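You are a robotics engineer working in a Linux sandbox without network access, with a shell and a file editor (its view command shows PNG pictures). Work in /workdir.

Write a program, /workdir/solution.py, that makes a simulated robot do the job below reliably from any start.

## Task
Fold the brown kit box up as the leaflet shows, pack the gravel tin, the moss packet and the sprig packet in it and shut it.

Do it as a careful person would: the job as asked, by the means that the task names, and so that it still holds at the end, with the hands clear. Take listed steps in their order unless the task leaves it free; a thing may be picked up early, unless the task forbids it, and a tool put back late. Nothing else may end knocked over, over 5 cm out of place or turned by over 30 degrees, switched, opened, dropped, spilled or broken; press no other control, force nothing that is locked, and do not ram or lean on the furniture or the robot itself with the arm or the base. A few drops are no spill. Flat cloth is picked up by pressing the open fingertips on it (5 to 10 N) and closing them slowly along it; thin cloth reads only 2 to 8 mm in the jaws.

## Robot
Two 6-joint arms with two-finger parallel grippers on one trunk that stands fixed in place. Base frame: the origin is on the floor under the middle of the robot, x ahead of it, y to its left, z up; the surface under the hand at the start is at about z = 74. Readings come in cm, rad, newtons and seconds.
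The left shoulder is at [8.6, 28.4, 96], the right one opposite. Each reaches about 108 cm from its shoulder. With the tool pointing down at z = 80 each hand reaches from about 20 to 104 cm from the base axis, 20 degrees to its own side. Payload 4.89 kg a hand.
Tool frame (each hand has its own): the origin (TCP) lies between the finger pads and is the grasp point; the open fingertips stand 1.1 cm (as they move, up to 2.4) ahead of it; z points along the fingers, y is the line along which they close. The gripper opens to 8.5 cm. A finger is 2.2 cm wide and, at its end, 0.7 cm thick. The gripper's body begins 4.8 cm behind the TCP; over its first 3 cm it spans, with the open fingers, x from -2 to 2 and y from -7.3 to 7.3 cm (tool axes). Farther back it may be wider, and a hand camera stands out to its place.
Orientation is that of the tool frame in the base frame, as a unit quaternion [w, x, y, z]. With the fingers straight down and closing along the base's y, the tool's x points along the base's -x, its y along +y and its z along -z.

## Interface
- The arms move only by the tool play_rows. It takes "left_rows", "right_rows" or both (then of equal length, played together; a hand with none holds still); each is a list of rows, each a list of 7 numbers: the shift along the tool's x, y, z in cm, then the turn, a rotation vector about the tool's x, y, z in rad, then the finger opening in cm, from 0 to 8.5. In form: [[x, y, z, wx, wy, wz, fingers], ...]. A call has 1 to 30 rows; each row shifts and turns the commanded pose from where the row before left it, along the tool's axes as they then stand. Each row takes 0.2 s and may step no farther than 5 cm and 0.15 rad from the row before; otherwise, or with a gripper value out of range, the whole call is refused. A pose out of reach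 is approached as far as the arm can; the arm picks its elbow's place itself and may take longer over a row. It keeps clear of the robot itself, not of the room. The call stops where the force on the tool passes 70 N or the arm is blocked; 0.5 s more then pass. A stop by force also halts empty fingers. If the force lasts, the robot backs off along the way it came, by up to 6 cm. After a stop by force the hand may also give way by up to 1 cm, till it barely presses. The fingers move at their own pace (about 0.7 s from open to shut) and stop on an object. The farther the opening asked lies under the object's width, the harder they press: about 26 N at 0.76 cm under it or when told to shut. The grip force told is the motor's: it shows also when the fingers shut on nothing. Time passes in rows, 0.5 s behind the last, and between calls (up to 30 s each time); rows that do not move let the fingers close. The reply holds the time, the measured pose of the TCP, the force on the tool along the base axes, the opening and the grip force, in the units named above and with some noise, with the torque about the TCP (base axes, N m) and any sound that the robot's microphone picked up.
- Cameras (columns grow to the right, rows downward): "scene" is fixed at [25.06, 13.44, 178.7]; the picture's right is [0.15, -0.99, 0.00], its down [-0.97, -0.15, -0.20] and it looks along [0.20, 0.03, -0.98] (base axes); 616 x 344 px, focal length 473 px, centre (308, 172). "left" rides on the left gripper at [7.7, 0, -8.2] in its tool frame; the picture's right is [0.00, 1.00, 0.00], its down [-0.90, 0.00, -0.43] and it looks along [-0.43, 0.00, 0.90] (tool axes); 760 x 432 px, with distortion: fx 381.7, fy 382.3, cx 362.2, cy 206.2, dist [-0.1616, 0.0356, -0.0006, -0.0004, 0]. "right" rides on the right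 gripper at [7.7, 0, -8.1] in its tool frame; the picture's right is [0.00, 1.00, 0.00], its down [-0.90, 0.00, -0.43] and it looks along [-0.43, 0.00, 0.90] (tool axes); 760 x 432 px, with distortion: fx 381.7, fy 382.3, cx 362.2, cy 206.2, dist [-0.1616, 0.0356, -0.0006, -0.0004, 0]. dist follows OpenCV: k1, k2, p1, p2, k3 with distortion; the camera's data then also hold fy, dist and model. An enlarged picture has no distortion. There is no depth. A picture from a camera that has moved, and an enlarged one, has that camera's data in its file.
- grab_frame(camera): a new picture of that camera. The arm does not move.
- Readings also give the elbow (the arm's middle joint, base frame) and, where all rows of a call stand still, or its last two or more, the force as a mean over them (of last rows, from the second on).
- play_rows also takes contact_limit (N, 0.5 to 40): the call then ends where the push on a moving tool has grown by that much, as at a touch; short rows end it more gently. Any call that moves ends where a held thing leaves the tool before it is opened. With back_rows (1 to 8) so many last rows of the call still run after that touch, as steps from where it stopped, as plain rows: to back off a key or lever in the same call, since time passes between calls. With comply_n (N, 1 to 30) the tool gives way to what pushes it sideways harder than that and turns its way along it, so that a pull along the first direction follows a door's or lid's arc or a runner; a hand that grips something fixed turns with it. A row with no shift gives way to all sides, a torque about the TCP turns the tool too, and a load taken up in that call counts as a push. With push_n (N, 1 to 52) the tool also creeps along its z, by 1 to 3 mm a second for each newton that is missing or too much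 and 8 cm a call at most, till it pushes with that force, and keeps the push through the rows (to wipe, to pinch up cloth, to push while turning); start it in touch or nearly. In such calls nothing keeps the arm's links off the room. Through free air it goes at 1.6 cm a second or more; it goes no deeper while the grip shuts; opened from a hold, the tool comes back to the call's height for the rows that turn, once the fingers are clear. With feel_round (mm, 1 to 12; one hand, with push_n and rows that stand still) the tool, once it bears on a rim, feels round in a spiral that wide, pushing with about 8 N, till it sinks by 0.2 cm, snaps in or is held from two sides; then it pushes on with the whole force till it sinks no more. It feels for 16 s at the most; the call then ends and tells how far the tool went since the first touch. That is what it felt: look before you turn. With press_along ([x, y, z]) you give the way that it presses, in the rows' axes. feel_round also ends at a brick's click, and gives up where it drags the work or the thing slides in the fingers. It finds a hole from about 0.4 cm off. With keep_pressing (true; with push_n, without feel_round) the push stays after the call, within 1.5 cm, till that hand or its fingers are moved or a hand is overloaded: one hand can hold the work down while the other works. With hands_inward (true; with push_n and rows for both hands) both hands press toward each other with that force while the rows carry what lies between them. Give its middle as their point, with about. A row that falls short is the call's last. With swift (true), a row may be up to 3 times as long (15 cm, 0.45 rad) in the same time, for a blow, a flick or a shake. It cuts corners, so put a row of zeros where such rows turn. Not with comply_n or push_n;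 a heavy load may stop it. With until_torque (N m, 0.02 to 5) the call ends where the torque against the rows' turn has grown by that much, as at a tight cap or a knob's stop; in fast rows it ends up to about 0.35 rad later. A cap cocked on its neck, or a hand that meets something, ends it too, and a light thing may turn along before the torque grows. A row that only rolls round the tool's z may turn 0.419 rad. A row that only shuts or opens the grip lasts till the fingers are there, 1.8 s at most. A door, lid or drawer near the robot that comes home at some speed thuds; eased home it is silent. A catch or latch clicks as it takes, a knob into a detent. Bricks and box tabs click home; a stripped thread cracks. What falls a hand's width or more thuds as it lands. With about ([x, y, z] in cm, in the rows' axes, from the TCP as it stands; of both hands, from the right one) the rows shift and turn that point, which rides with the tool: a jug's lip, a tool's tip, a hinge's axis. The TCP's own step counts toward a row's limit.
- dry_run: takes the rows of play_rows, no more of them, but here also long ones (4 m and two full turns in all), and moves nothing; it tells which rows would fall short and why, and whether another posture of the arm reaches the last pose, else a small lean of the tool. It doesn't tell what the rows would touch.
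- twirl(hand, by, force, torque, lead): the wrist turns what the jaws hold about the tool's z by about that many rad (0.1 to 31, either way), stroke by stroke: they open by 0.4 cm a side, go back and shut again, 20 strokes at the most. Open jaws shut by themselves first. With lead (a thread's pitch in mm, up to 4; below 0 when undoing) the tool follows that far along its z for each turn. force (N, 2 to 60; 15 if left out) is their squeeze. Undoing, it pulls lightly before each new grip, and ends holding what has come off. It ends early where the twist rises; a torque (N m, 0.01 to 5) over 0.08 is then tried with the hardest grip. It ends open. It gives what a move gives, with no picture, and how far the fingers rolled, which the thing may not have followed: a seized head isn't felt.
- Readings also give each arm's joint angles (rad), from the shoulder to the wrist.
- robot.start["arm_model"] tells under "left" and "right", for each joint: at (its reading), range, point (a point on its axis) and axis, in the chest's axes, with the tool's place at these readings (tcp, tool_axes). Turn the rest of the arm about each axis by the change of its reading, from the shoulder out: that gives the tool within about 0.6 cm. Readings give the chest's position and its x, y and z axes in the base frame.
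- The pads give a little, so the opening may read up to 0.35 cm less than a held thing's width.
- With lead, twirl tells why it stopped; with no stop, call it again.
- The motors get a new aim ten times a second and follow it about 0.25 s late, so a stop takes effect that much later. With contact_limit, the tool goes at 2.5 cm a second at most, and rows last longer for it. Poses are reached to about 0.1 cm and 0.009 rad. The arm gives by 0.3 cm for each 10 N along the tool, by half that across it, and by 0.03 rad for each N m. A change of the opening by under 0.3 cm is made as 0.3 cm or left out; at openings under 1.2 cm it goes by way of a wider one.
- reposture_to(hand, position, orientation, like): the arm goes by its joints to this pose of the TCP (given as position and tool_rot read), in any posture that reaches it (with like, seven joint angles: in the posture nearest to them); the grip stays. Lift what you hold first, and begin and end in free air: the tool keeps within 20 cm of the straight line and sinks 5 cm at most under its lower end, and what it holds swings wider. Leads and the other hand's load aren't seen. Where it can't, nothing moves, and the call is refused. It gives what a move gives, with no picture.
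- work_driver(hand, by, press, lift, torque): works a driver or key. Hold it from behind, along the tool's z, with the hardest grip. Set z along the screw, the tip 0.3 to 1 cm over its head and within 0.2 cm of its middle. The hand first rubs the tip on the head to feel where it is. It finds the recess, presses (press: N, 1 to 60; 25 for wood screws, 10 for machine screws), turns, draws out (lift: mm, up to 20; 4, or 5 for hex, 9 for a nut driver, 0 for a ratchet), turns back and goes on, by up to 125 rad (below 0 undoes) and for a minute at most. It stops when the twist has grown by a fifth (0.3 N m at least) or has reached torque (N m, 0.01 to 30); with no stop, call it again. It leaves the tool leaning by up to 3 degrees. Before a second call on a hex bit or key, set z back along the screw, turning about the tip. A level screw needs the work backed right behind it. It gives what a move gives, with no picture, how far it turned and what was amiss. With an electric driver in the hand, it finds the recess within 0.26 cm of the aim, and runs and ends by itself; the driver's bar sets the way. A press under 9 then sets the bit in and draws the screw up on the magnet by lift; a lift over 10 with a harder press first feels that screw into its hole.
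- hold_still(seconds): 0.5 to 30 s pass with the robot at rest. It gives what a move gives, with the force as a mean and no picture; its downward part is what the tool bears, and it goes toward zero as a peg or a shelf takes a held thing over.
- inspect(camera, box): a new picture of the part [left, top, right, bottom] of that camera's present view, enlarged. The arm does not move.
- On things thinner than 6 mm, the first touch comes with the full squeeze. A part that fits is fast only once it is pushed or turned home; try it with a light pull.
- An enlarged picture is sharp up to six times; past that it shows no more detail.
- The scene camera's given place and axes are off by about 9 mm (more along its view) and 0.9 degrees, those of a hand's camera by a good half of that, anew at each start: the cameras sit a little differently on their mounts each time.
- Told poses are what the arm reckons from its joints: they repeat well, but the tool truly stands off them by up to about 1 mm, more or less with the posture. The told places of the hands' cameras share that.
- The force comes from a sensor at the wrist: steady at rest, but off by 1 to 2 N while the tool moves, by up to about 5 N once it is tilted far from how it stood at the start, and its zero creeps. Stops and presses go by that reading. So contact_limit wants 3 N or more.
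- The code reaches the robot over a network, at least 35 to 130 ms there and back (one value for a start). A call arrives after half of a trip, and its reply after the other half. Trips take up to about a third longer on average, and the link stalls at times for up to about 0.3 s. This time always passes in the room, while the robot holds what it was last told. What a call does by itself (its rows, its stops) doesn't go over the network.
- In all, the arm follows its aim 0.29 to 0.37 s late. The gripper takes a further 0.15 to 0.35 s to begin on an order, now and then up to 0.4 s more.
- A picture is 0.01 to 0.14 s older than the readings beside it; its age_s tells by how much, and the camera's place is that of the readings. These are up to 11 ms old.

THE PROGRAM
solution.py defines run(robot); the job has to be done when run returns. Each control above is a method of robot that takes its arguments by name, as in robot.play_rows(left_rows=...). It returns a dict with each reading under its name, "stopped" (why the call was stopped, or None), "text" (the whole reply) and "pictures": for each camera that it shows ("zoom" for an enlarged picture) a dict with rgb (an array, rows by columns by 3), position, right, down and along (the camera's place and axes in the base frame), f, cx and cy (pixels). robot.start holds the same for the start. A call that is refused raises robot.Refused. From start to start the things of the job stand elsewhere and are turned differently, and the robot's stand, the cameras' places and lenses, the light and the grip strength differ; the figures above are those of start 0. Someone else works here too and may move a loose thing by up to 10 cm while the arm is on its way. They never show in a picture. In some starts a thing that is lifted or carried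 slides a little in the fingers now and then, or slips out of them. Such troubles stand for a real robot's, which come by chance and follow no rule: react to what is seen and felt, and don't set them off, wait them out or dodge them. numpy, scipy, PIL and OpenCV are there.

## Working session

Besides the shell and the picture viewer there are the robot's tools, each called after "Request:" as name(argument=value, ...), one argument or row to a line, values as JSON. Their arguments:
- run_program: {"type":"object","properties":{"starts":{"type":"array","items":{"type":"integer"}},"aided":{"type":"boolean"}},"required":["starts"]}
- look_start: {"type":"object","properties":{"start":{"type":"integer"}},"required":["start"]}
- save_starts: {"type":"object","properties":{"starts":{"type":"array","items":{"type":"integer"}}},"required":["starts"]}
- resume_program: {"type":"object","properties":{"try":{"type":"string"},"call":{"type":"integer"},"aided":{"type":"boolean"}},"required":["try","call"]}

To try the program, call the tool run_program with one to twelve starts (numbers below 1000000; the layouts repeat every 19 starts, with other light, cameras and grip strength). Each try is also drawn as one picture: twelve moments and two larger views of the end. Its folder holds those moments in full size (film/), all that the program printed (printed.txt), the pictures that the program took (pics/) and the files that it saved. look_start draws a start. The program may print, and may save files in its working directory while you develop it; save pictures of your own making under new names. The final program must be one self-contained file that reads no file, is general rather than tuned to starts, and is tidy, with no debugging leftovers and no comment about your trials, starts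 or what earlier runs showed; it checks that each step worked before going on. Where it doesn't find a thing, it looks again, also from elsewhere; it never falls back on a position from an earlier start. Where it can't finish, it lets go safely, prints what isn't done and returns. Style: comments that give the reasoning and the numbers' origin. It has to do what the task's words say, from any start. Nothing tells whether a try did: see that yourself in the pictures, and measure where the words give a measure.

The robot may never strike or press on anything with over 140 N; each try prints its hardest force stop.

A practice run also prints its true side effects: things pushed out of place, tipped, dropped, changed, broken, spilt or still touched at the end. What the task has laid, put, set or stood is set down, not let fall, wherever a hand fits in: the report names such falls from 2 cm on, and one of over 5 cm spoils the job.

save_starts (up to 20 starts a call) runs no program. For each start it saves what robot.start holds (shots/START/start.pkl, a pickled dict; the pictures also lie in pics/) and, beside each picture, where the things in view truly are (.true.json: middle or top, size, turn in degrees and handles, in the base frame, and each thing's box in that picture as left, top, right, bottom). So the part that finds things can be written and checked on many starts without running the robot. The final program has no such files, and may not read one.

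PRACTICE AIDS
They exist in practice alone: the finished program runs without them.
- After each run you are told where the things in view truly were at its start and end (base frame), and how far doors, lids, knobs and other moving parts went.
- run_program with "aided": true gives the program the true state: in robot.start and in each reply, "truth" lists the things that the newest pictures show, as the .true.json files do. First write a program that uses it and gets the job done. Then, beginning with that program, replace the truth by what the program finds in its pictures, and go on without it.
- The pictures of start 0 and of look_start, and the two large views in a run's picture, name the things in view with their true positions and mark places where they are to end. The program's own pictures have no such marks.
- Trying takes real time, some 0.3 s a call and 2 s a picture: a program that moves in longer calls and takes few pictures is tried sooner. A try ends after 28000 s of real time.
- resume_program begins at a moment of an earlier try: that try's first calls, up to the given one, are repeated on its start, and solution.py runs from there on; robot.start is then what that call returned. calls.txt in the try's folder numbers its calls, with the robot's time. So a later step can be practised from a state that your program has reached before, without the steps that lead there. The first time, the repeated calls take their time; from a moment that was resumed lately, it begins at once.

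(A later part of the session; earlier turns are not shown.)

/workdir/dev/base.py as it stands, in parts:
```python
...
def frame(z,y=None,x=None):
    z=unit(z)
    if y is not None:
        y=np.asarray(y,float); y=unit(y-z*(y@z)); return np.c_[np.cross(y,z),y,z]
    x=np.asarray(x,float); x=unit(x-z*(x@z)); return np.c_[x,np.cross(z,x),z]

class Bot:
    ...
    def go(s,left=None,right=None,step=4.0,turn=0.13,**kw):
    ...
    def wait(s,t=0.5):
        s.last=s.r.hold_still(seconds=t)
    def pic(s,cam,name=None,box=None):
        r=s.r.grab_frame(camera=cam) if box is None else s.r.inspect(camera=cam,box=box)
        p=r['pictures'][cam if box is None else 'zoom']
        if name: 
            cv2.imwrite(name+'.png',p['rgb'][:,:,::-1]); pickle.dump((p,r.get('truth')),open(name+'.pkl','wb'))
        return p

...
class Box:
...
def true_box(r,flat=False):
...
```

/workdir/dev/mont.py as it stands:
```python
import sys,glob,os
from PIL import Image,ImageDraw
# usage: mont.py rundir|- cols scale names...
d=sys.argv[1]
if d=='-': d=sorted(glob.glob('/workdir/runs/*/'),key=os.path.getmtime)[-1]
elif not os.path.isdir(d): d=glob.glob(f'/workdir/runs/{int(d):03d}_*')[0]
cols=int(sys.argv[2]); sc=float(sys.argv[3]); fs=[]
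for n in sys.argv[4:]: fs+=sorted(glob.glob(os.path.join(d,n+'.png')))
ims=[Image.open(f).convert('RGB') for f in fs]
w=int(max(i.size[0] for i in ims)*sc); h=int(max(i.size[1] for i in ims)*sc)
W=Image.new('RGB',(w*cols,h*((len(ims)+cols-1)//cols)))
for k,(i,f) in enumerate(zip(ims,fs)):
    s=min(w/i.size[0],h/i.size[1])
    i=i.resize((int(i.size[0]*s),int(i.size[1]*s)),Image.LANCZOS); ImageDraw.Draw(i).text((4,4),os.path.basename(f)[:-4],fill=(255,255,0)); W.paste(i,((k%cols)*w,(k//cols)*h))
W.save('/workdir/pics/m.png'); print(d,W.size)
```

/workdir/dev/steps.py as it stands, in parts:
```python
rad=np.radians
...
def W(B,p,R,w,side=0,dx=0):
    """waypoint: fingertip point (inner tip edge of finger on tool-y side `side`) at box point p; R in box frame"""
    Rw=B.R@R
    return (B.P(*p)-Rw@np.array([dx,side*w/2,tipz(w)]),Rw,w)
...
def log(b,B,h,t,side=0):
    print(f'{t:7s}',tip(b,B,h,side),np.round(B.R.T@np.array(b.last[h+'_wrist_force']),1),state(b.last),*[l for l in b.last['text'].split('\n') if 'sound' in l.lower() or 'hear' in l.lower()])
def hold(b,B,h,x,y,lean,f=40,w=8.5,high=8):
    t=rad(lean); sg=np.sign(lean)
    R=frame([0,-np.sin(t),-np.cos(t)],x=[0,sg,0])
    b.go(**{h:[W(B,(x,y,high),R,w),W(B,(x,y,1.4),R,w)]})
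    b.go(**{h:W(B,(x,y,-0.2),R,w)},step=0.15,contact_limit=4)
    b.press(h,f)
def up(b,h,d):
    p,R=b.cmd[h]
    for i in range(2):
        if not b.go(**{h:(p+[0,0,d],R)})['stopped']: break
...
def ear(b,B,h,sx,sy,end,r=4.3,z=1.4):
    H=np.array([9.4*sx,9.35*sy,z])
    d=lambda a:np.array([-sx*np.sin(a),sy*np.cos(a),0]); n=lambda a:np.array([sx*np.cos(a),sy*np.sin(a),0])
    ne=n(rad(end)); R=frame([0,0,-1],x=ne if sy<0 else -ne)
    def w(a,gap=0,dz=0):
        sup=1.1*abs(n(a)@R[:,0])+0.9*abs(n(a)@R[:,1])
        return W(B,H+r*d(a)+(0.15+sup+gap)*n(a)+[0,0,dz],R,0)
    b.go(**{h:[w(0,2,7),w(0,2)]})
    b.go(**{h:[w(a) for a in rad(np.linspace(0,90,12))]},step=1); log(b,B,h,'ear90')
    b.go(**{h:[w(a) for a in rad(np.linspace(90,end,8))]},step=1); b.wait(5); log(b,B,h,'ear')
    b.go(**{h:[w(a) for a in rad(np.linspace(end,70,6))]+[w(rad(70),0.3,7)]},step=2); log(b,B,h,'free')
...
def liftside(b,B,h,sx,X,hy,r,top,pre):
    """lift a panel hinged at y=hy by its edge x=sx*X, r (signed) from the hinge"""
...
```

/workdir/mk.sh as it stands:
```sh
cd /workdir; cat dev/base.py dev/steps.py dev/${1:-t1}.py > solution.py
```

View /workdir/pics/leafz.png

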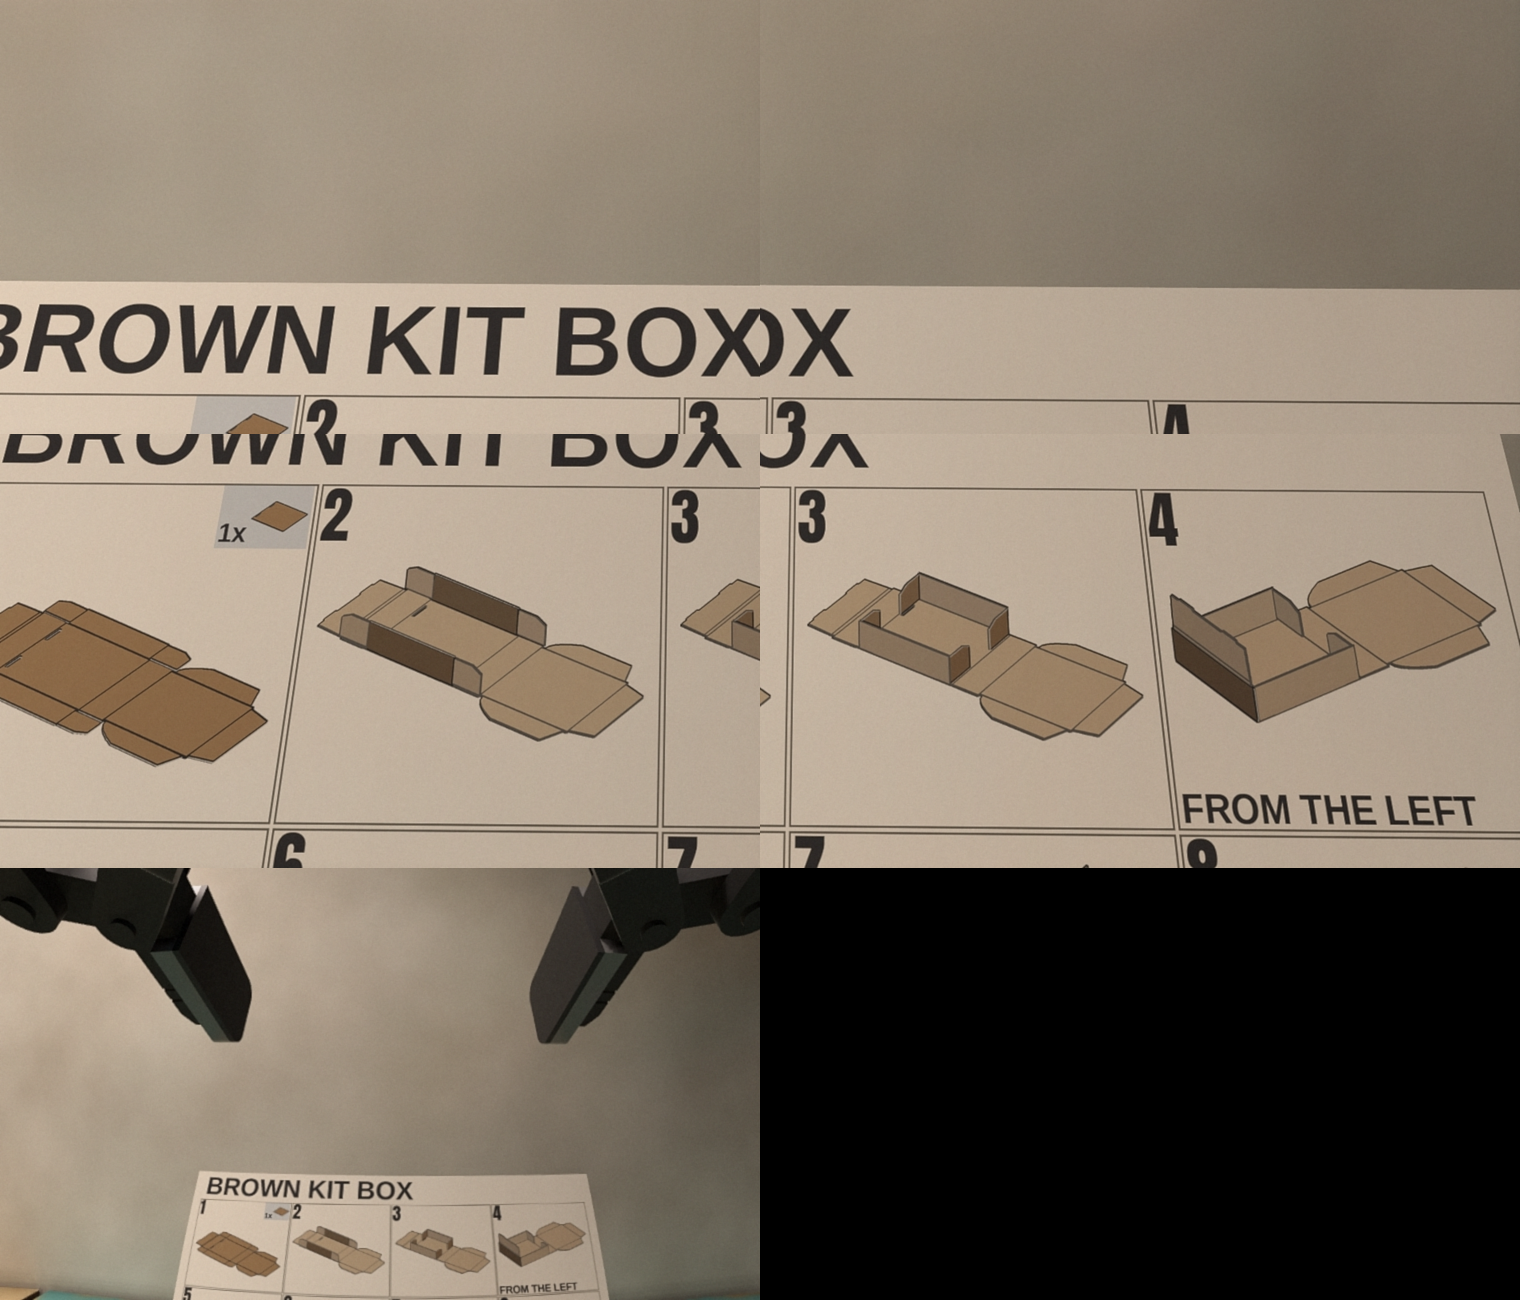

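View /workdir/runs/032_start0/film.png

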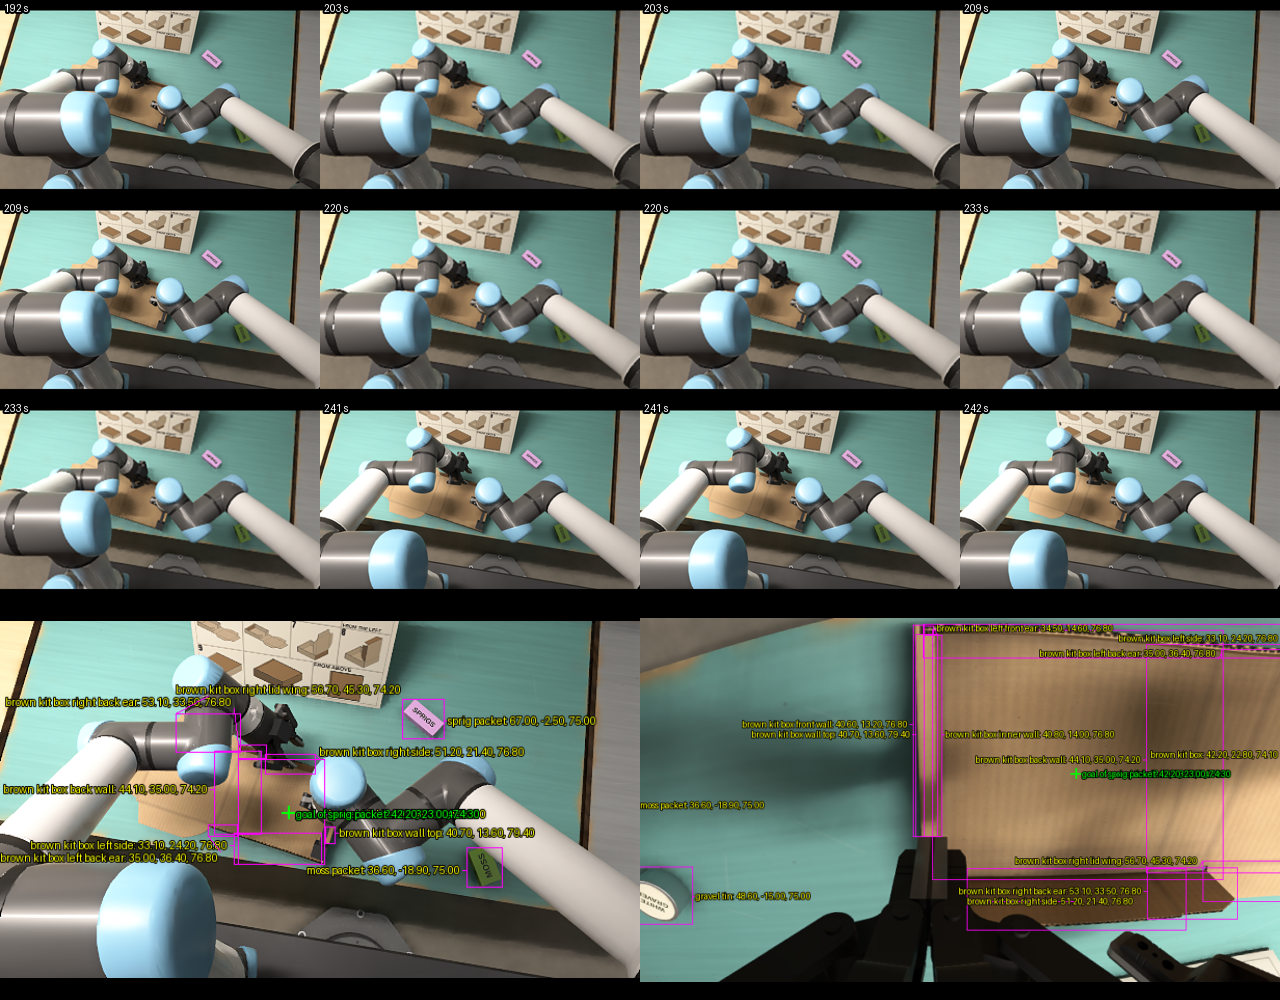

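```bash
cd /workdir && python3 dev/lay.py; tail -5 runs/032_start0/calls.txt; nproc; free -g
```

```text
0 [42. 23.] -8 leaf [77.9, 28.3] -91.0 [[12.0, -36.0], [0.0, -42.0], [28.0, -21.0]]
1 [39. 21.] 13 leaf [73.6, 33.8] -98.0 [[-18.0, -23.0], [-8.0, -28.0], [9.0, -37.0]]
2 [39. -2.] -2 leaf [72.2, 20.8] -86.0 [[16.0, -32.0], [-5.0, -31.0], [21.0, -12.0]]
3 [43. 22.] 0 leaf [75.3, 36.8] -91.0 [[-11.0, -33.0], [-0.0, -28.0], [21.0, -29.0]]
4 [50. 21.] -5 leaf [83.7, 18.7] -98.0 [[-12.0, -30.0], [12.0, -37.0], [8.0, -27.0]]
5 [48. 18.] -1 leaf [78.4, 16.1] -103.0 [[1.0, -28.0], [-12.0, -30.0], [16.0, -36.0]]
6 [50.  6.] -19 leaf [85.8, 9.8] -96.0 [[4.0, -29.0], [27.0, -28.0], [26.0, -18.0]]
7 [50.  9.] -2 leaf [81.2, 29.1] -91.0 [[-11.0, -30.0], [17.0, -17.0], [5.0, -36.0]]
8 [39. 20.] -37 leaf [77.5, 27.7] -90.0 [[25.0, -7.0], [28.0, -31.0], [24.0, -20.0]]
9 [40. 25.] 18 leaf [68.3, 37.8] -90.0 [[3.0, -45.0], [-23.0, -30.0], [-13.0, -34.0]]
10 [39. 12.] -19 leaf [77.7, 21.1] -95.0 [[18.0, -23.0], [6.0, -29.0], [29.0, -27.0]]
11 [47. 20.] -11 leaf [77.5, 37.1] -85.0 [[24.0, -19.0], [-4.0, -28.0], [11.0, -34.0]]
12 [47.  8.] -19 leaf [83.0, 17.2] -91.0 [[22.0, -9.0], [24.0, -24.0], [-3.0, -34.0]]
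13 [48. 20.] -13 leaf None None [[33.0, -13.0], [10.0, -30.0], [11.0, -44.0]]
14 [50. 10.] 34 leaf [87.4, 13.1] -87.0 [[-24.0, -23.0], [-16.0, -33.0], [-34.0, -27.0]]
15 [49. 12.] 23 leaf [86.2, 13.7] -88.0 [[-17.0, -26.0], [-4.0, -39.0], [6.0, -41.0]]
16 [51.  8.] 14 leaf [81.3, 2.6] -100.0 [[-17.0, -27.0], [-5.0, -41.0], [-6.0, -28.0]]
17 [40. 20.] 7 leaf [71.2, 27.4] -79.0 [[-2.0, -39.0], [-15.0, -20.0], [9.0, -33.0]]
18 [42. 15.] 1 leaf [69.4, 34.9] -96.0 [[21.0, -19.0], [-14.0, -32.0], [-2.0, -28.0]]
125 234.8 s play_rows
126 235.9 s play_rows
127 241.4 s hold_still
128 241.5 s grab_frame
129 241.6 s grab_frame
2
               total        used        free      shared  buff/cache   available
Mem:               3           0           3           0           0           3
Swap:              0           0           0
```

```bash
cd /workdir && python3 dev/mont.py 3 2 1.0 'leaf[0-3]' leaf
```

```text
/workdir/runs/003_start0 (1520, 1302)
```

View /workdir/pics/m.png

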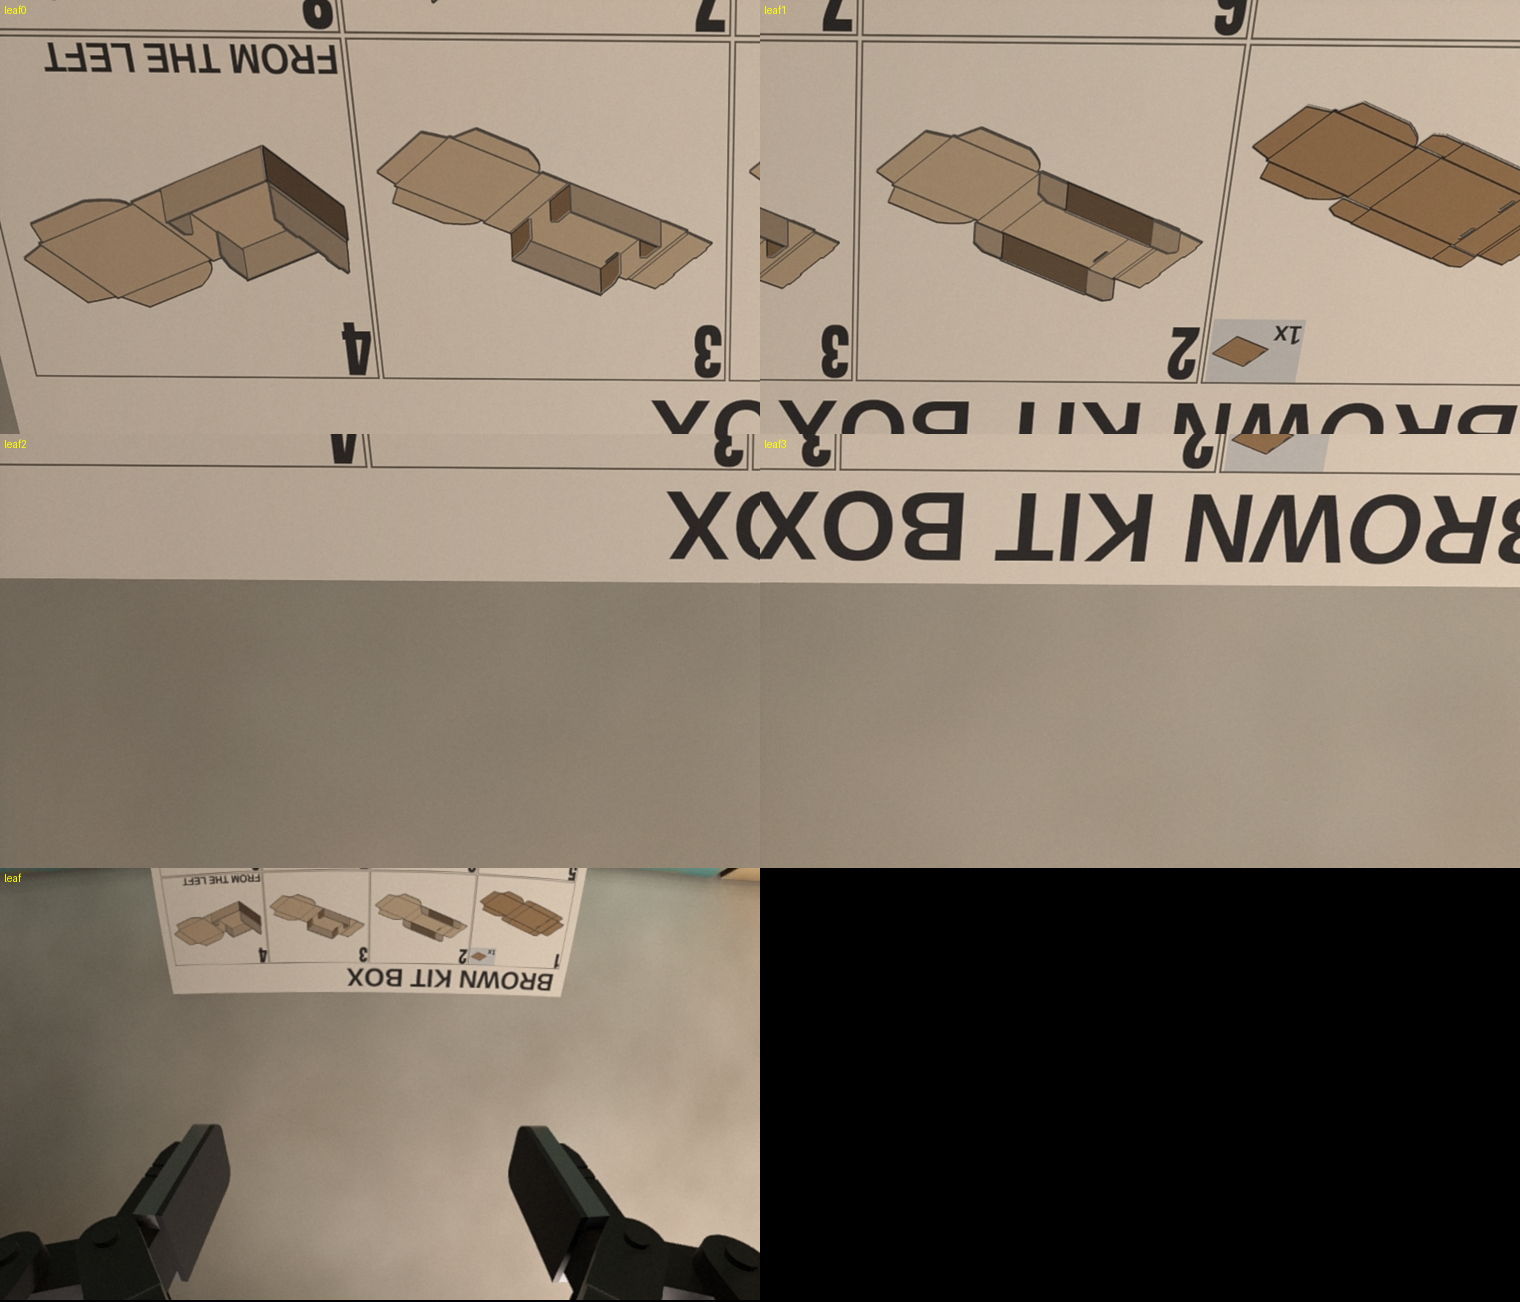

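View /workdir/pics/leaf.png

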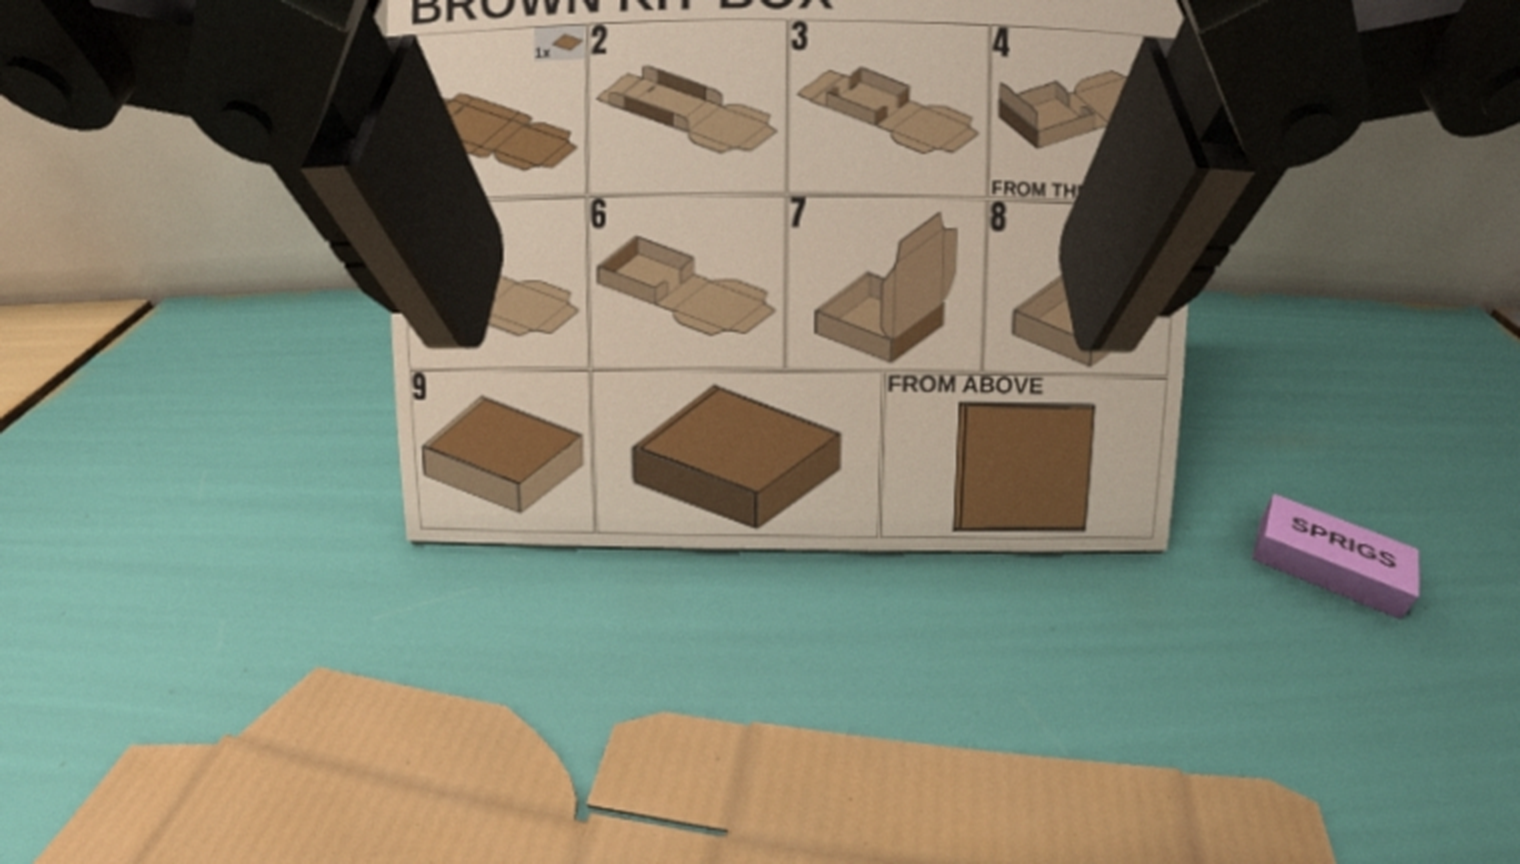

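```bash
cd /workdir && python3 - <<'E'
import re
s=open('dev/steps.py').read()
s=s.replace("R=frame([0,0,-1],x=ne if sy<0 else -ne)","R=frame([0,0,-1],x=ne if (sy<0)==(h=='right') else -ne)")
open('dev/steps.py','w').write(s)
E
cat > dev/t2.py <<'E'
def run(robot):
    b=Bot(robot); b.pic('scene'); b.wait(); B=true_box(b.last)
    up(b,'left',8); up(b,'right',6)
    hold(b,B,'left',0,22,30,f=20,w=6,high=12)
    b.go(right=W(B,(-8,2,14),frame([0,0,-1],x=[-1,0,0]),0))
    ear(b,B,'right',-1,1,148)
    b.go(right=W(B,(0,-6,14),frame([0,0,-1],x=[-1,-0.6,0]),0))
    up(b,'left',12)
    hold(b,B,'right',0,0,-30,f=30,w=6,high=12)
    b.pic('scene'); b.wait(); B=true_box(b.last)
    ear(b,B,'left',1,1,148)
    b.go(left=W(B,(5,24,12),frame([0,0,-1],x=[0,1,0]),8.5))
    up(b,'right',2)
    hold(b,B,'right',0,5,-30,f=40,w=8.5,high=3)
    b.pic('scene','s0'); b.wait(); B=true_box(b.last)
    liftside(b,B,'left',1,13.3,9.65,13,60,5)
    b.pic('scene','s1'); b.wait(3); log(b,B,'left','end')
E
sh mk.sh t2
```

```text
(no output)
```

Request:
resume_program(
  try="032_start0",
  call=129,
  aided=true,
)

```text
start 0: the program crashed; ended at 253 s after 9 calls; force stops 0; side effects: refill lid is still touched; picture: runs/034_start0/film.png
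truly, at the start (base frame, cm): brown kit box middle [42.5, 22.5, 74.1], turned -8.0 degrees; gravel tin middle [48.6, -15.0, 75.0], turned -128.0 degrees; brown kit box inside top [42.5, 22.7, 74.3], turned -8.0 degrees; moss packet middle [36.6, -18.9, 75.0], turned 28.0 degrees; sprig packet middle [67.0, -2.5, 75.0], turned -123.0 degrees; leaflet middle [77.9, 28.3, 87.3], turned -91.0 degrees; brown kit box right lid wing middle [56.8, 45.1, 74.1], turned to 0.0 degrees (shut 90.0, open 0.0); brown kit box right back ear middle [56.0, 32.9, 74.1], turned to 0.0 degrees (shut 90.0, open 0.0); brown kit box lid middle [46.0, 46.4, 74.1], turned to 0.0 degrees (shut 90.0, open 0.0); brown kit box back wall middle [44.3, 34.7, 74.1], turned to -0.0 degrees (shut 90.0, open 0.0); brown kit box right side middle [54.2, 20.8, 74.1], turned to 0.0 degrees (shut 90.0, open 0.0); brown kit box lid flap middle [47.7, 57.6, 74.1], turned to 0.0 degrees (shut 90.0, open 0.0); brown kit box right front ear middle [52.4, 8.6, 74.1], turned to -0.0 degrees (shut 90.0, open 0.0); brown kit box left lid wing middle [35.4, 48.3, 74.1], turned to 0.0 degrees (shut 90.0, open 0.0); brown kit box left back ear middle [32.6, 36.4, 74.1], turned to 0.0 degrees (shut 90.0, open 0.0); brown kit box inner wall middle [39.8, 4.4, 74.1], turned to -0.0 degrees (shut 90.0, open 0.0)
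truly, at the end (base frame, cm): brown kit box middle [42.2, 22.8, 74.2], turned -9.0 degrees; gravel tin middle [48.6, -15.0, 75.0], turned -128.0 degrees; brown kit box inside top [42.2, 23.0, 74.3], turned -9.0 degrees; moss packet middle [36.6, -18.9, 75.0], turned 28.0 degrees; sprig packet middle [67.0, -2.5, 75.0], turned -123.0 degrees; brown kit box lid middle [46.0, 46.6, 74.1], turned to 0.0 degrees (shut 90.0, open 0.0); brown kit box back wall middle [44.1, 35.0, 74.1], turned to -0.0 degrees (shut 90.0, open 0.0); brown kit box right lid wing middle [56.7, 45.3, 74.2], turned to 0.1 degrees (shut 90.0, open 0.0); brown kit box left lid wing middle [35.4, 48.7, 74.1], turned to 0.1 degrees (shut 90.0, open 0.0); brown kit box lid flap middle [47.7, 57.8, 74.1], turned to 0.1 degrees (shut 90.0, open 0.0); brown kit box left side middle [33.1, 24.3, 76.8], turned to 89.7 degrees (shut 90.0, open 0.0); brown kit box left back ear middle [35.0, 36.4, 76.8], turned to -0.2 degrees (shut 90.0, open 0.0); brown kit box right back ear middle [53.1, 33.5, 76.8], turned to 0.1 degrees (shut 90.0, open 0.0); brown kit box left front ear middle [34.5, 14.6, 76.8], turned to 89.6 degrees (shut 90.0, open 0.0); brown kit box wall top middle [40.7, 13.6, 79.4], turned to 93.8 degrees (shut 90.0, open 0.0); brown kit box inner wall middle [40.8, 14.0, 76.8], turned to 85.4 degrees (shut 90.0, open 0.0)
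truly, parts that move: brown kit box right lid wing turns from 90 (shut) to 0 (open) degrees: 0 at the start, 0 to 0.1 on the way, 0.1 at the end; brown kit box right back ear turns from 90 (shut) to 0 (open) degrees: 0 at the start, 0 to 0.1 on the way, 0.1 at the end; brown kit box lid turns from 90 (shut) to 0 (open) degrees: 0 at the start, 0 to 0 on the way, 0 at the end; brown kit box back wall turns from 90 (shut) to 0 (open) degrees: -0 at the start, -0 to 0.1 on the way, -0 at the end; brown kit box right side turns from 90 (shut) to 0 (open) degrees: 0 at the start, 0 to 90.1 on the way, 90 at the end; brown kit box lid flap turns from 90 (shut) to 0 (open) degrees: 0 at the start, 0 to 0.1 on the way, 0.1 at the end; brown kit box right front ear turns from 90 (shut) to 0 (open) degrees: -0 at the start, -0 to 90.1 on the way, 89.6 at the end; brown kit box left lid wing turns from 90 (shut) to 0 (open) degrees: 0 at the start, 0 to 0.1 on the way, 0.1 at the end
Traceback (most recent call last):
  File "solution.py", line 215, in run
    ear(b,B,'right',-1,1,148)
    ~~~^^^^^^^^^^^^^^^^^^^^^^
  File "solution.py", line 171, in ear
    b.go(**{h:[w(0,2,7),w(0,2)]})
    ~~~~^^^^^^^^^^^^^^^^^^^^^^^^^
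  File "solution.py", line 56, in go
    raise RuntimeError([l for l in s.last['text'].split('\n') if 'out of reach' in l])
RuntimeError: ['right hand out of reach, approached as far as the arm can: row 2 (row 2: the arm would meet the other arm; short by 1.2 cm and 0.052 rad)']
```

```bash
cd /workdir && python3 - <<'E'
import pickle,numpy as np
np.set_printoptions(precision=3,suppress=True,linewidth=200)
for n in (0,9):
    s=pickle.load(open(f'shots/{n}/start.pkl','rb'))
    print(s['chest position'],s['left_position'],s['right_position'],s['left_joint angles'])
m=s['arm_model']
for h in m:
    print(h)
    for k,v in m[h].items(): print(' ',k,np.array(v).tolist())
for n in range(19):
    s=pickle.load(open(f'shots/{n}/start.pkl','rb'))
    print(n,s['left_position'],s['right_position'],np.round(s['pictures']['scene']['position'],0),np.round(s['pictures']['scene']['along'],2),round(s['pictures']['scene']['f']))
E
sed -n '/^def run/,$p' runs/033_start0/solution.py
```

```text
[0.01, 0.01, 95.99] [60.87, 38.89, 100.84] [63.97, -12.87, 100.14] [-0.19, 0.148, 0.0, 1.759, 1.908, 1.571, -0.188]
[-0.02, 0.01, 96.01] [52.79, 32.37, 103.84] [53.16, -17.76, 98.8] [-0.082, -0.047, 0.0, 1.887, 1.841, 1.571, -0.08]
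left
  at [-0.08168, -0.04695, 0.0, 1.88688, 1.8408, 1.57062, -0.08116]
  range [[-2.96706, 2.96706], [-1.65806, 1.95477], [0.0, 0.0], [0.03491, 2.86234], [-1.15192, 4.76475], [-2.96706, 2.96706], [-3.05433, 3.05433]]
  point [[6.0, 42.0, 0.0], [7.13, 28.25, 0.0], [7.13, 28.25, 0.0], [4.07, 41.14, 42.45], [41.73, 44.23, 32.03], [42.77, 31.57, 32.03], [52.74, 32.38, 22.04]]
  axis [[0.0, 0.0, -1.0], [-0.0817, 0.9967, 0.0], [0.0, 0.0, 0.0], [-0.0817, 0.9967, 0.0], [0.0817, -0.9967, 0.0], [0.9967, 0.0817, 0.0009], [-0.001, 0.0002, 1.0]]
  slides [False, False, False, False, False, False, False]
  tcp [52.76, 32.38, 7.84]
  tool_axes [[-1.0, -0.0006, -0.001], [-0.0006, 1.0, -0.0002], [0.001, -0.0002, -1.0]]
right
  at [0.21921, 0.12235, 0.0, 1.84603, 1.96786, 1.57027, 0.21921]
  range [[-2.96706, 2.96706], [-1.65806, 1.95477], [0.0, 0.0], [0.03491, 2.86234], [-1.15192, 4.76475], [-2.96706, 2.96706], [-3.05433, 3.05433]]
  point [[6.0, -42.0, 0.0], [3.0, -28.53, 0.0], [3.0, -28.53, 0.0], [10.91, -40.19, 42.18], [46.19, -32.33, 27.0], [43.43, -19.93, 27.0], [53.18, -17.75, 17.0]]
  axis [[0.0, 0.0, 1.0], [-0.2175, 0.9761, 0.0], [0.0, 0.0, 0.0], [-0.2175, 0.9761, 0.0], [0.2175, -0.9761, 0.0], [-0.9761, -0.2175, 0.0006], [-0.0007, 0.0004, -1.0]]
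  slides [False, False, False, False, False, False, False]
  tcp [53.17, -17.75, 2.79]
  tool_axes [[-1.0, -0.0001, 0.0007], [-0.0001, 1.0, 0.0004], [-0.0007, 0.0004, -1.0]]
0 [60.87, 38.89, 100.84] [63.97, -12.87, 100.14] [ 25.  13. 179.] [ 0.2   0.03 -0.98] 473
1 [57.85, 30.72, 105.38] [65.44, -16.81, 103.4] [  4.  -2. 178.] [ 0.33  0.09 -0.94] 365
2 [56.02, -1.77, 104.11] [48.22, -47.62, 105.01] [  9. -14. 181.] [ 0.32  0.02 -0.95] 473
3 [62.52, 35.88, 100.32] [54.4, -13.31, 99.69] [ 18.  -2. 178.] [ 0.23  0.09 -0.97] 306
4 [59.49, 32.78, 104.14] [61.1, -15.23, 102.0] [ 22.  14. 180.] [ 0.21  0.01 -0.98] 360
5 [61.09, 32.44, 106.43] [65.44, -18.66, 99.07] [  5. -10. 206.] [ 0.34  0.17 -0.93] 473
6 [59.58, 12.68, 102.75] [54.3, -41.48, 101.09] [ 32.  10. 180.] [ 0.21 -0.13 -0.97] 430
7 [63.08, 22.04, 108.04] [63.56, -31.94, 103.98] [ 22. -15. 179.] [ 0.32  0.15 -0.94] 382
8 [63.67, 37.85, 99.95] [51.9, -21.2, 104.42] [ 13.   8. 176.] [ 0.32  0.01 -0.95] 430
9 [52.79, 32.37, 103.84] [53.16, -17.76, 98.8] [ -3. 117. 169.] [ 0.32 -0.64 -0.7 ] 473
10 [55.21, 9.73, 104.05] [63.86, -40.68, 101.75] [  7.  74. 150.] [ 0.37 -0.57 -0.73] 445
11 [53.79, 37.73, 102.04] [64.49, -16.39, 100.77] [ 16.  11. 173.] [ 0.35  0.04 -0.94] 473
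12 [52.24, 20.31, 100.67] [51.08, -23.05, 106.27] [ 20. -18. 175.] [ 0.29  0.24 -0.93] 373
13 [52.84, 18.82, 106.33] [57.25, -25.51, 103.93] [ 24.  28. 180.] [ 0.3  -0.17 -0.94] 412
14 [55.49, 7.84, 103.02] [52.85, -48.96, 105.44] [ 15.  15. 221.] [ 0.22 -0.1  -0.97] 473
15 [63.98, 17.0, 101.8] [51.08, -23.13, 104.34] [ 19. -11. 177.] [ 0.24  0.12 -0.96] 403
16 [54.62, 12.72, 106.29] [55.52, -38.22, 100.1] [ 21. -13. 177.] [ 0.26  0.11 -0.96] 368
17 [57.49, 33.82, 101.4] [53.54, -16.48, 101.96] [ 21.  15. 180.] [ 0.19 -0.06 -0.98] 473
18 [61.75, 20.34, 106.27] [53.1, -17.85, 105.98] [ 11.  -9. 174.] [ 0.29  0.15 -0.95] 289
def run(robot):
    b=Bot(robot); B=Box((0,0),0); first=set()
    t=rad(30)
    for name,h,R,ys in (('Lvert+Y','left',frame([0,0,-1],x=[0,1,0]),range(0,71,10)),('Lvert-Y','left',frame([0,0,-1],x=[0,-1,0]),range(0,71,10)),
        ('Lnear5','left',frame([np.sin(rad(8)),0,-1],x=[0,1,0]),range(0,71,10)),
        ('Lhold','left',frame([0,-np.sin(t),-np.cos(t)],x=[0,1,0]),range(0,71,10)),
        ('Lylean','left',frame([0,-np.sin(t),-np.cos(t)],x=[-1,0,0]),range(0,71,10)),
        ('Rnear5','right',frame([np.sin(rad(8)),0,-1],x=[0,-1,0]),range(-30,41,10))):
        out=[]
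        for y in ys:
            xs=list(range(46,17,-2))
            wps=[W(B,(46,y,12),R,0)]+[W(B,(x,y,0.5),R,0) for x in xs]
            tx=dry(b,h,wps)
            m=re.search(r'row (\d+)',tx)
            why=re.search(r'\(row \d+: ([^;]*)',tx)
            if m and len(first)<2: first.add(tx); print(tx[:400])
            out.append(f"{y}:{xs[max(0,int(m.group(1))-2)] if m else '-'}{why.group(1)[:14] if why else ''}")
        print(name,' '.join(out))
```

```bash
cd /workdir && cat > dev/kin.py <<'E'
import pickle,numpy as np
from scipy.spatial.transform import Rotation as Rot
S=pickle.load(open('/workdir/shots/9/start.pkl','rb')); AM=S['arm_model']; CH=np.array([0,0,96.])
J=[0,1,3,4,5,6]
def rod(a,t):
    K=np.array([[0,-a[2],a[1]],[a[2],0,-a[0]],[-a[1],a[0],0]]); return np.eye(3)+np.sin(t)*K+(1-np.cos(t))*K@K
class Arm:
    def __init__(s,h):
        m=AM[h]; s.q0=np.array(m['at'])[J]; s.P=np.array(m['point'])[J]+CH; s.A=np.array(m['axis'])[J]; s.A/=np.linalg.norm(s.A,axis=1)[:,None]
        s.t=np.array(m['tcp'])+CH; s.R=np.array(m['tool_axes']).T; s.rng=np.array(m['range'])[J]
    def fk(s,q):
        R=np.eye(3); t=np.zeros(3); P=[];A=[]
        for i in range(6):
            p=R@s.P[i]+t; a=R@s.A[i]; P.append(p);A.append(a)
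            Q=rod(a,q[i]-s.q0[i]); R=Q@R; t=Q@(t-p)+p
        return R@s.t+t,R@s.R,np.array(P),np.array(A)
    def ik(s,p,R,q=None):
        q=s.q0.copy() if q is None else q.copy()
        for it in range(150):
            t,Q,P,A=s.fk(q); e=np.r_[(p-t)/30,Rot.from_matrix(R@Q.T).as_rotvec()]
            if np.abs(e).max()<1e-3: return q
            Jm=np.r_[np.cross(A,t-P).T/30,A.T]
            d=np.linalg.solve(Jm.T@Jm+1e-4*np.eye(6),Jm.T@e); d*=min(1,0.2/np.abs(d).max()); q+=d
        return None
    def segs(s,q):
        t,R,P,A=s.fk(q); z=R[:,2]; w3=P[5]-10*z
        eu=P[2]+A[1]*((P[1]-P[2])@A[1])
        return {'sh':(P[0],P[1]),'up':(P[1],eu),'el':(eu,P[2]),'fore':(P[2],P[3]),'w1':(P[3],P[4]),'w2':(P[4],w3),'w3':(w3,P[5]),'grip':(P[5],t-4.8*z),'cam':(t-8.2*z+7.7*R[:,0],t-12*z+6*R[:,0]),'fing':(t-4.8*z,t)}
ARM={h:Arm(h) for h in('left','right')}
def sd(a,b):
    u=np.linspace(0,1,25)[:,None]; X=a[0]+u*(a[1]-a[0]); Y=b[0]+u*(b[1]-b[0])
    return np.sqrt(((X[:,None]-Y[None])**2).sum(-1).min())
def pairs(ql,qr,n=4):
    L=ARM['left'].segs(ql); R=ARM['right'].segs(qr)
    return sorted((round(sd(L[a],R[b]),1),a,b) for a in L for b in R)[:n]
E
cat > /tmp/a.py <<'E'
exec(open('/workdir/dev/base.py').read()); exec(open('/workdir/dev/steps.py').read()); exec(open('/workdir/dev/kin.py').read())
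B=Box((42.2,22.8),rad(-9)); t=rad(30)
l=W(B,(0,22,0.3),frame([0,-np.sin(t),-np.cos(t)],x=[0,1,0]),6); ql=ARM['left'].ik(*l[:2]); print(ql)
for k,v in ARM['left'].segs(ql).items(): print(k,v[0],v[1])
for p in ((-8,2,14),(-10,6.6,12),(-12.6,13.6,8.4)):
    r=W(B,p,frame([0,0,-1],x=[-1,-0.3,0]),0); qr=ARM['right'].ik(*r[:2]); print(qr,pairs(ql,qr))
for k,v in ARM['right'].segs(qr).items(): print(k,v[0],v[1])
E
python3 /tmp/a.py; tail -4 runs/034_start0/calls.txt
```

```text
[-0.66  0.37  2.3   2.27  1.22 -2.46]
sh [ 6. 42. 96.] [14.47 31.11 96.  ]
up [14.47 31.11 96.  ] [ 26.56  40.5  135.64]
el [ 26.56  40.5  135.64] [ 18.52  50.84 135.64]
fore [ 18.52  50.84 135.64] [ 32.61  61.78 100.74]
w1 [ 32.61  61.78 100.74] [ 40.4   51.75 100.74]
w2 [ 40.4   51.75 100.74] [47.68 57.4  96.86]
w3 [47.68 57.4  96.86] [46.9  52.46 88.2 ]
grip [46.9  52.46 88.2 ] [46.16 47.81 80.06]
cam [47.47 56.08 79.16] [47.54 56.5  83.3 ]
fing [46.16 47.81 80.06] [45.79 45.44 75.9 ]
[0.99 0.67 1.29 1.96 1.57 0.86] [(np.float64(13.4), 'up', 'cam'), (np.float64(14.2), 'sh', 'cam'), (np.float64(17.2), 'up', 'w2'), (np.float64(17.2), 'up', 'w3')]
[1.04 0.78 1.14 1.93 1.57 0.9 ] [(np.float64(10.8), 'up', 'cam'), (np.float64(11.3), 'sh', 'cam'), (np.float64(13.9), 'up', 'w2'), (np.float64(14.1), 'up', 'w3')]
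[1.1  0.99 0.86 1.84 1.57 0.96] [(np.float64(10.0), 'up', 'w2'), (np.float64(10.1), 'up', 'w1'), (np.float64(11.8), 'up', 'cam'), (np.float64(11.9), 'sh', 'cam')]
sh [  6. -42.  96.] [ -6.29 -35.73  96.  ]
up [ -6.29 -35.73  96.  ] [  9.81  -4.17 119.46]
el [  9.81  -4.17 119.46] [ 21.48 -10.12 119.46]
fore [ 21.48 -10.12 119.46] [ 38.65  23.52 108.97]
w1 [ 38.65  23.52 108.97] [ 27.34  29.3  108.97]
w2 [ 27.34  29.3  108.97] [ 31.88  38.21 108.97]
w3 [ 31.88  38.21 108.97] [31.88 38.21 98.97]
grip [31.88 38.21 98.97] [31.88 38.2  89.56]
cam [24.25 37.17 92.96] [25.94 37.4  96.76]
fing [31.88 38.2  89.56] [31.88 38.2  84.76]
135 249.1 s play_rows
136 250.7 s play_rows
137 252.2 s play_rows
138 253.2 s play_rows
```

```bash
cd /workdir
cat >> dev/steps.py <<'E'
def ear2(b,B,h,sx,sy,end,lean,r=4.2,z=3.0):
    H=np.array([9.15*sx,9.35*sy,z])
    d=lambda a:np.array([-sx*np.sin(a),sy*np.cos(a),0]); n=lambda a:np.array([sx*np.cos(a),sy*np.sin(a),0])
    ne=n(rad(end)); R=Rot.from_euler('y',rad(lean)).as_matrix()@frame([0,0,-1],x=ne if (sy<0)==(h=='right') else -ne)
    R=Rot.from_euler('y',rad(lean)).as_matrix()@frame([0,0,-1],x=[0,sy,0])
    top=(5.3-z)/np.cos(rad(lean))
    C=np.array([[u*1.1,v*t,-l] for u in(-1,1) for v in(-1,1) for t,l in((0.7,0),(1.25,0.6),(1.25,top))])@R.T
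    def w(a,gap=0,dz=0):
        s=-(C@n(a)); k=np.exp(4*(s-s.max())); c=k@C/k.sum()
        return W(B,H+(r-c@d(a))*d(a)+(0.15+s.max()+gap)*n(a)+[0,0,dz],R,0)
    b.go(**{h:[w(0,1.2,7),w(0,1.2)]})
    b.go(**{h:[w(a) for a in rad(np.linspace(0,90,12))]},step=1); log(b,B,h,'ear90')
    b.go(**{h:[w(a) for a in rad(np.linspace(90,end,8))]},step=1); b.wait(5); log(b,B,h,'ear')
    b.go(**{h:[w(a) for a in rad(np.linspace(end,70,6))]+[w(rad(70),0.3,7)]},step=2); log(b,B,h,'free')
E
cat > dev/t2.py <<'E'
def run(robot):
    b=Bot(robot); b.pic('scene'); b.wait(); B=true_box(b.last)
    up(b,'left',8); up(b,'right',6)
    hold(b,B,'right',0,-2,-30,f=30,w=6,high=12)
    b.pic('scene'); b.wait(); B=true_box(b.last)
    ear2(b,B,'left',1,1,148,0)
    ear2(b,B,'left',-1,1,148,20)
    b.go(left=W(B,(5,24,12),frame([0,0,-1],x=[0,1,0]),8.5))
    up(b,'right',2)
    hold(b,B,'right',0,5,-30,f=40,w=8.5,high=3)
    b.pic('scene','s0'); b.wait(); B=true_box(b.last)
    liftside(b,B,'left',1,13.3,9.65,13,60,5)
    b.pic('scene','s1'); b.wait(3); log(b,B,'left','end')
E
sh mk.sh t2
```

```text
(no output)
```

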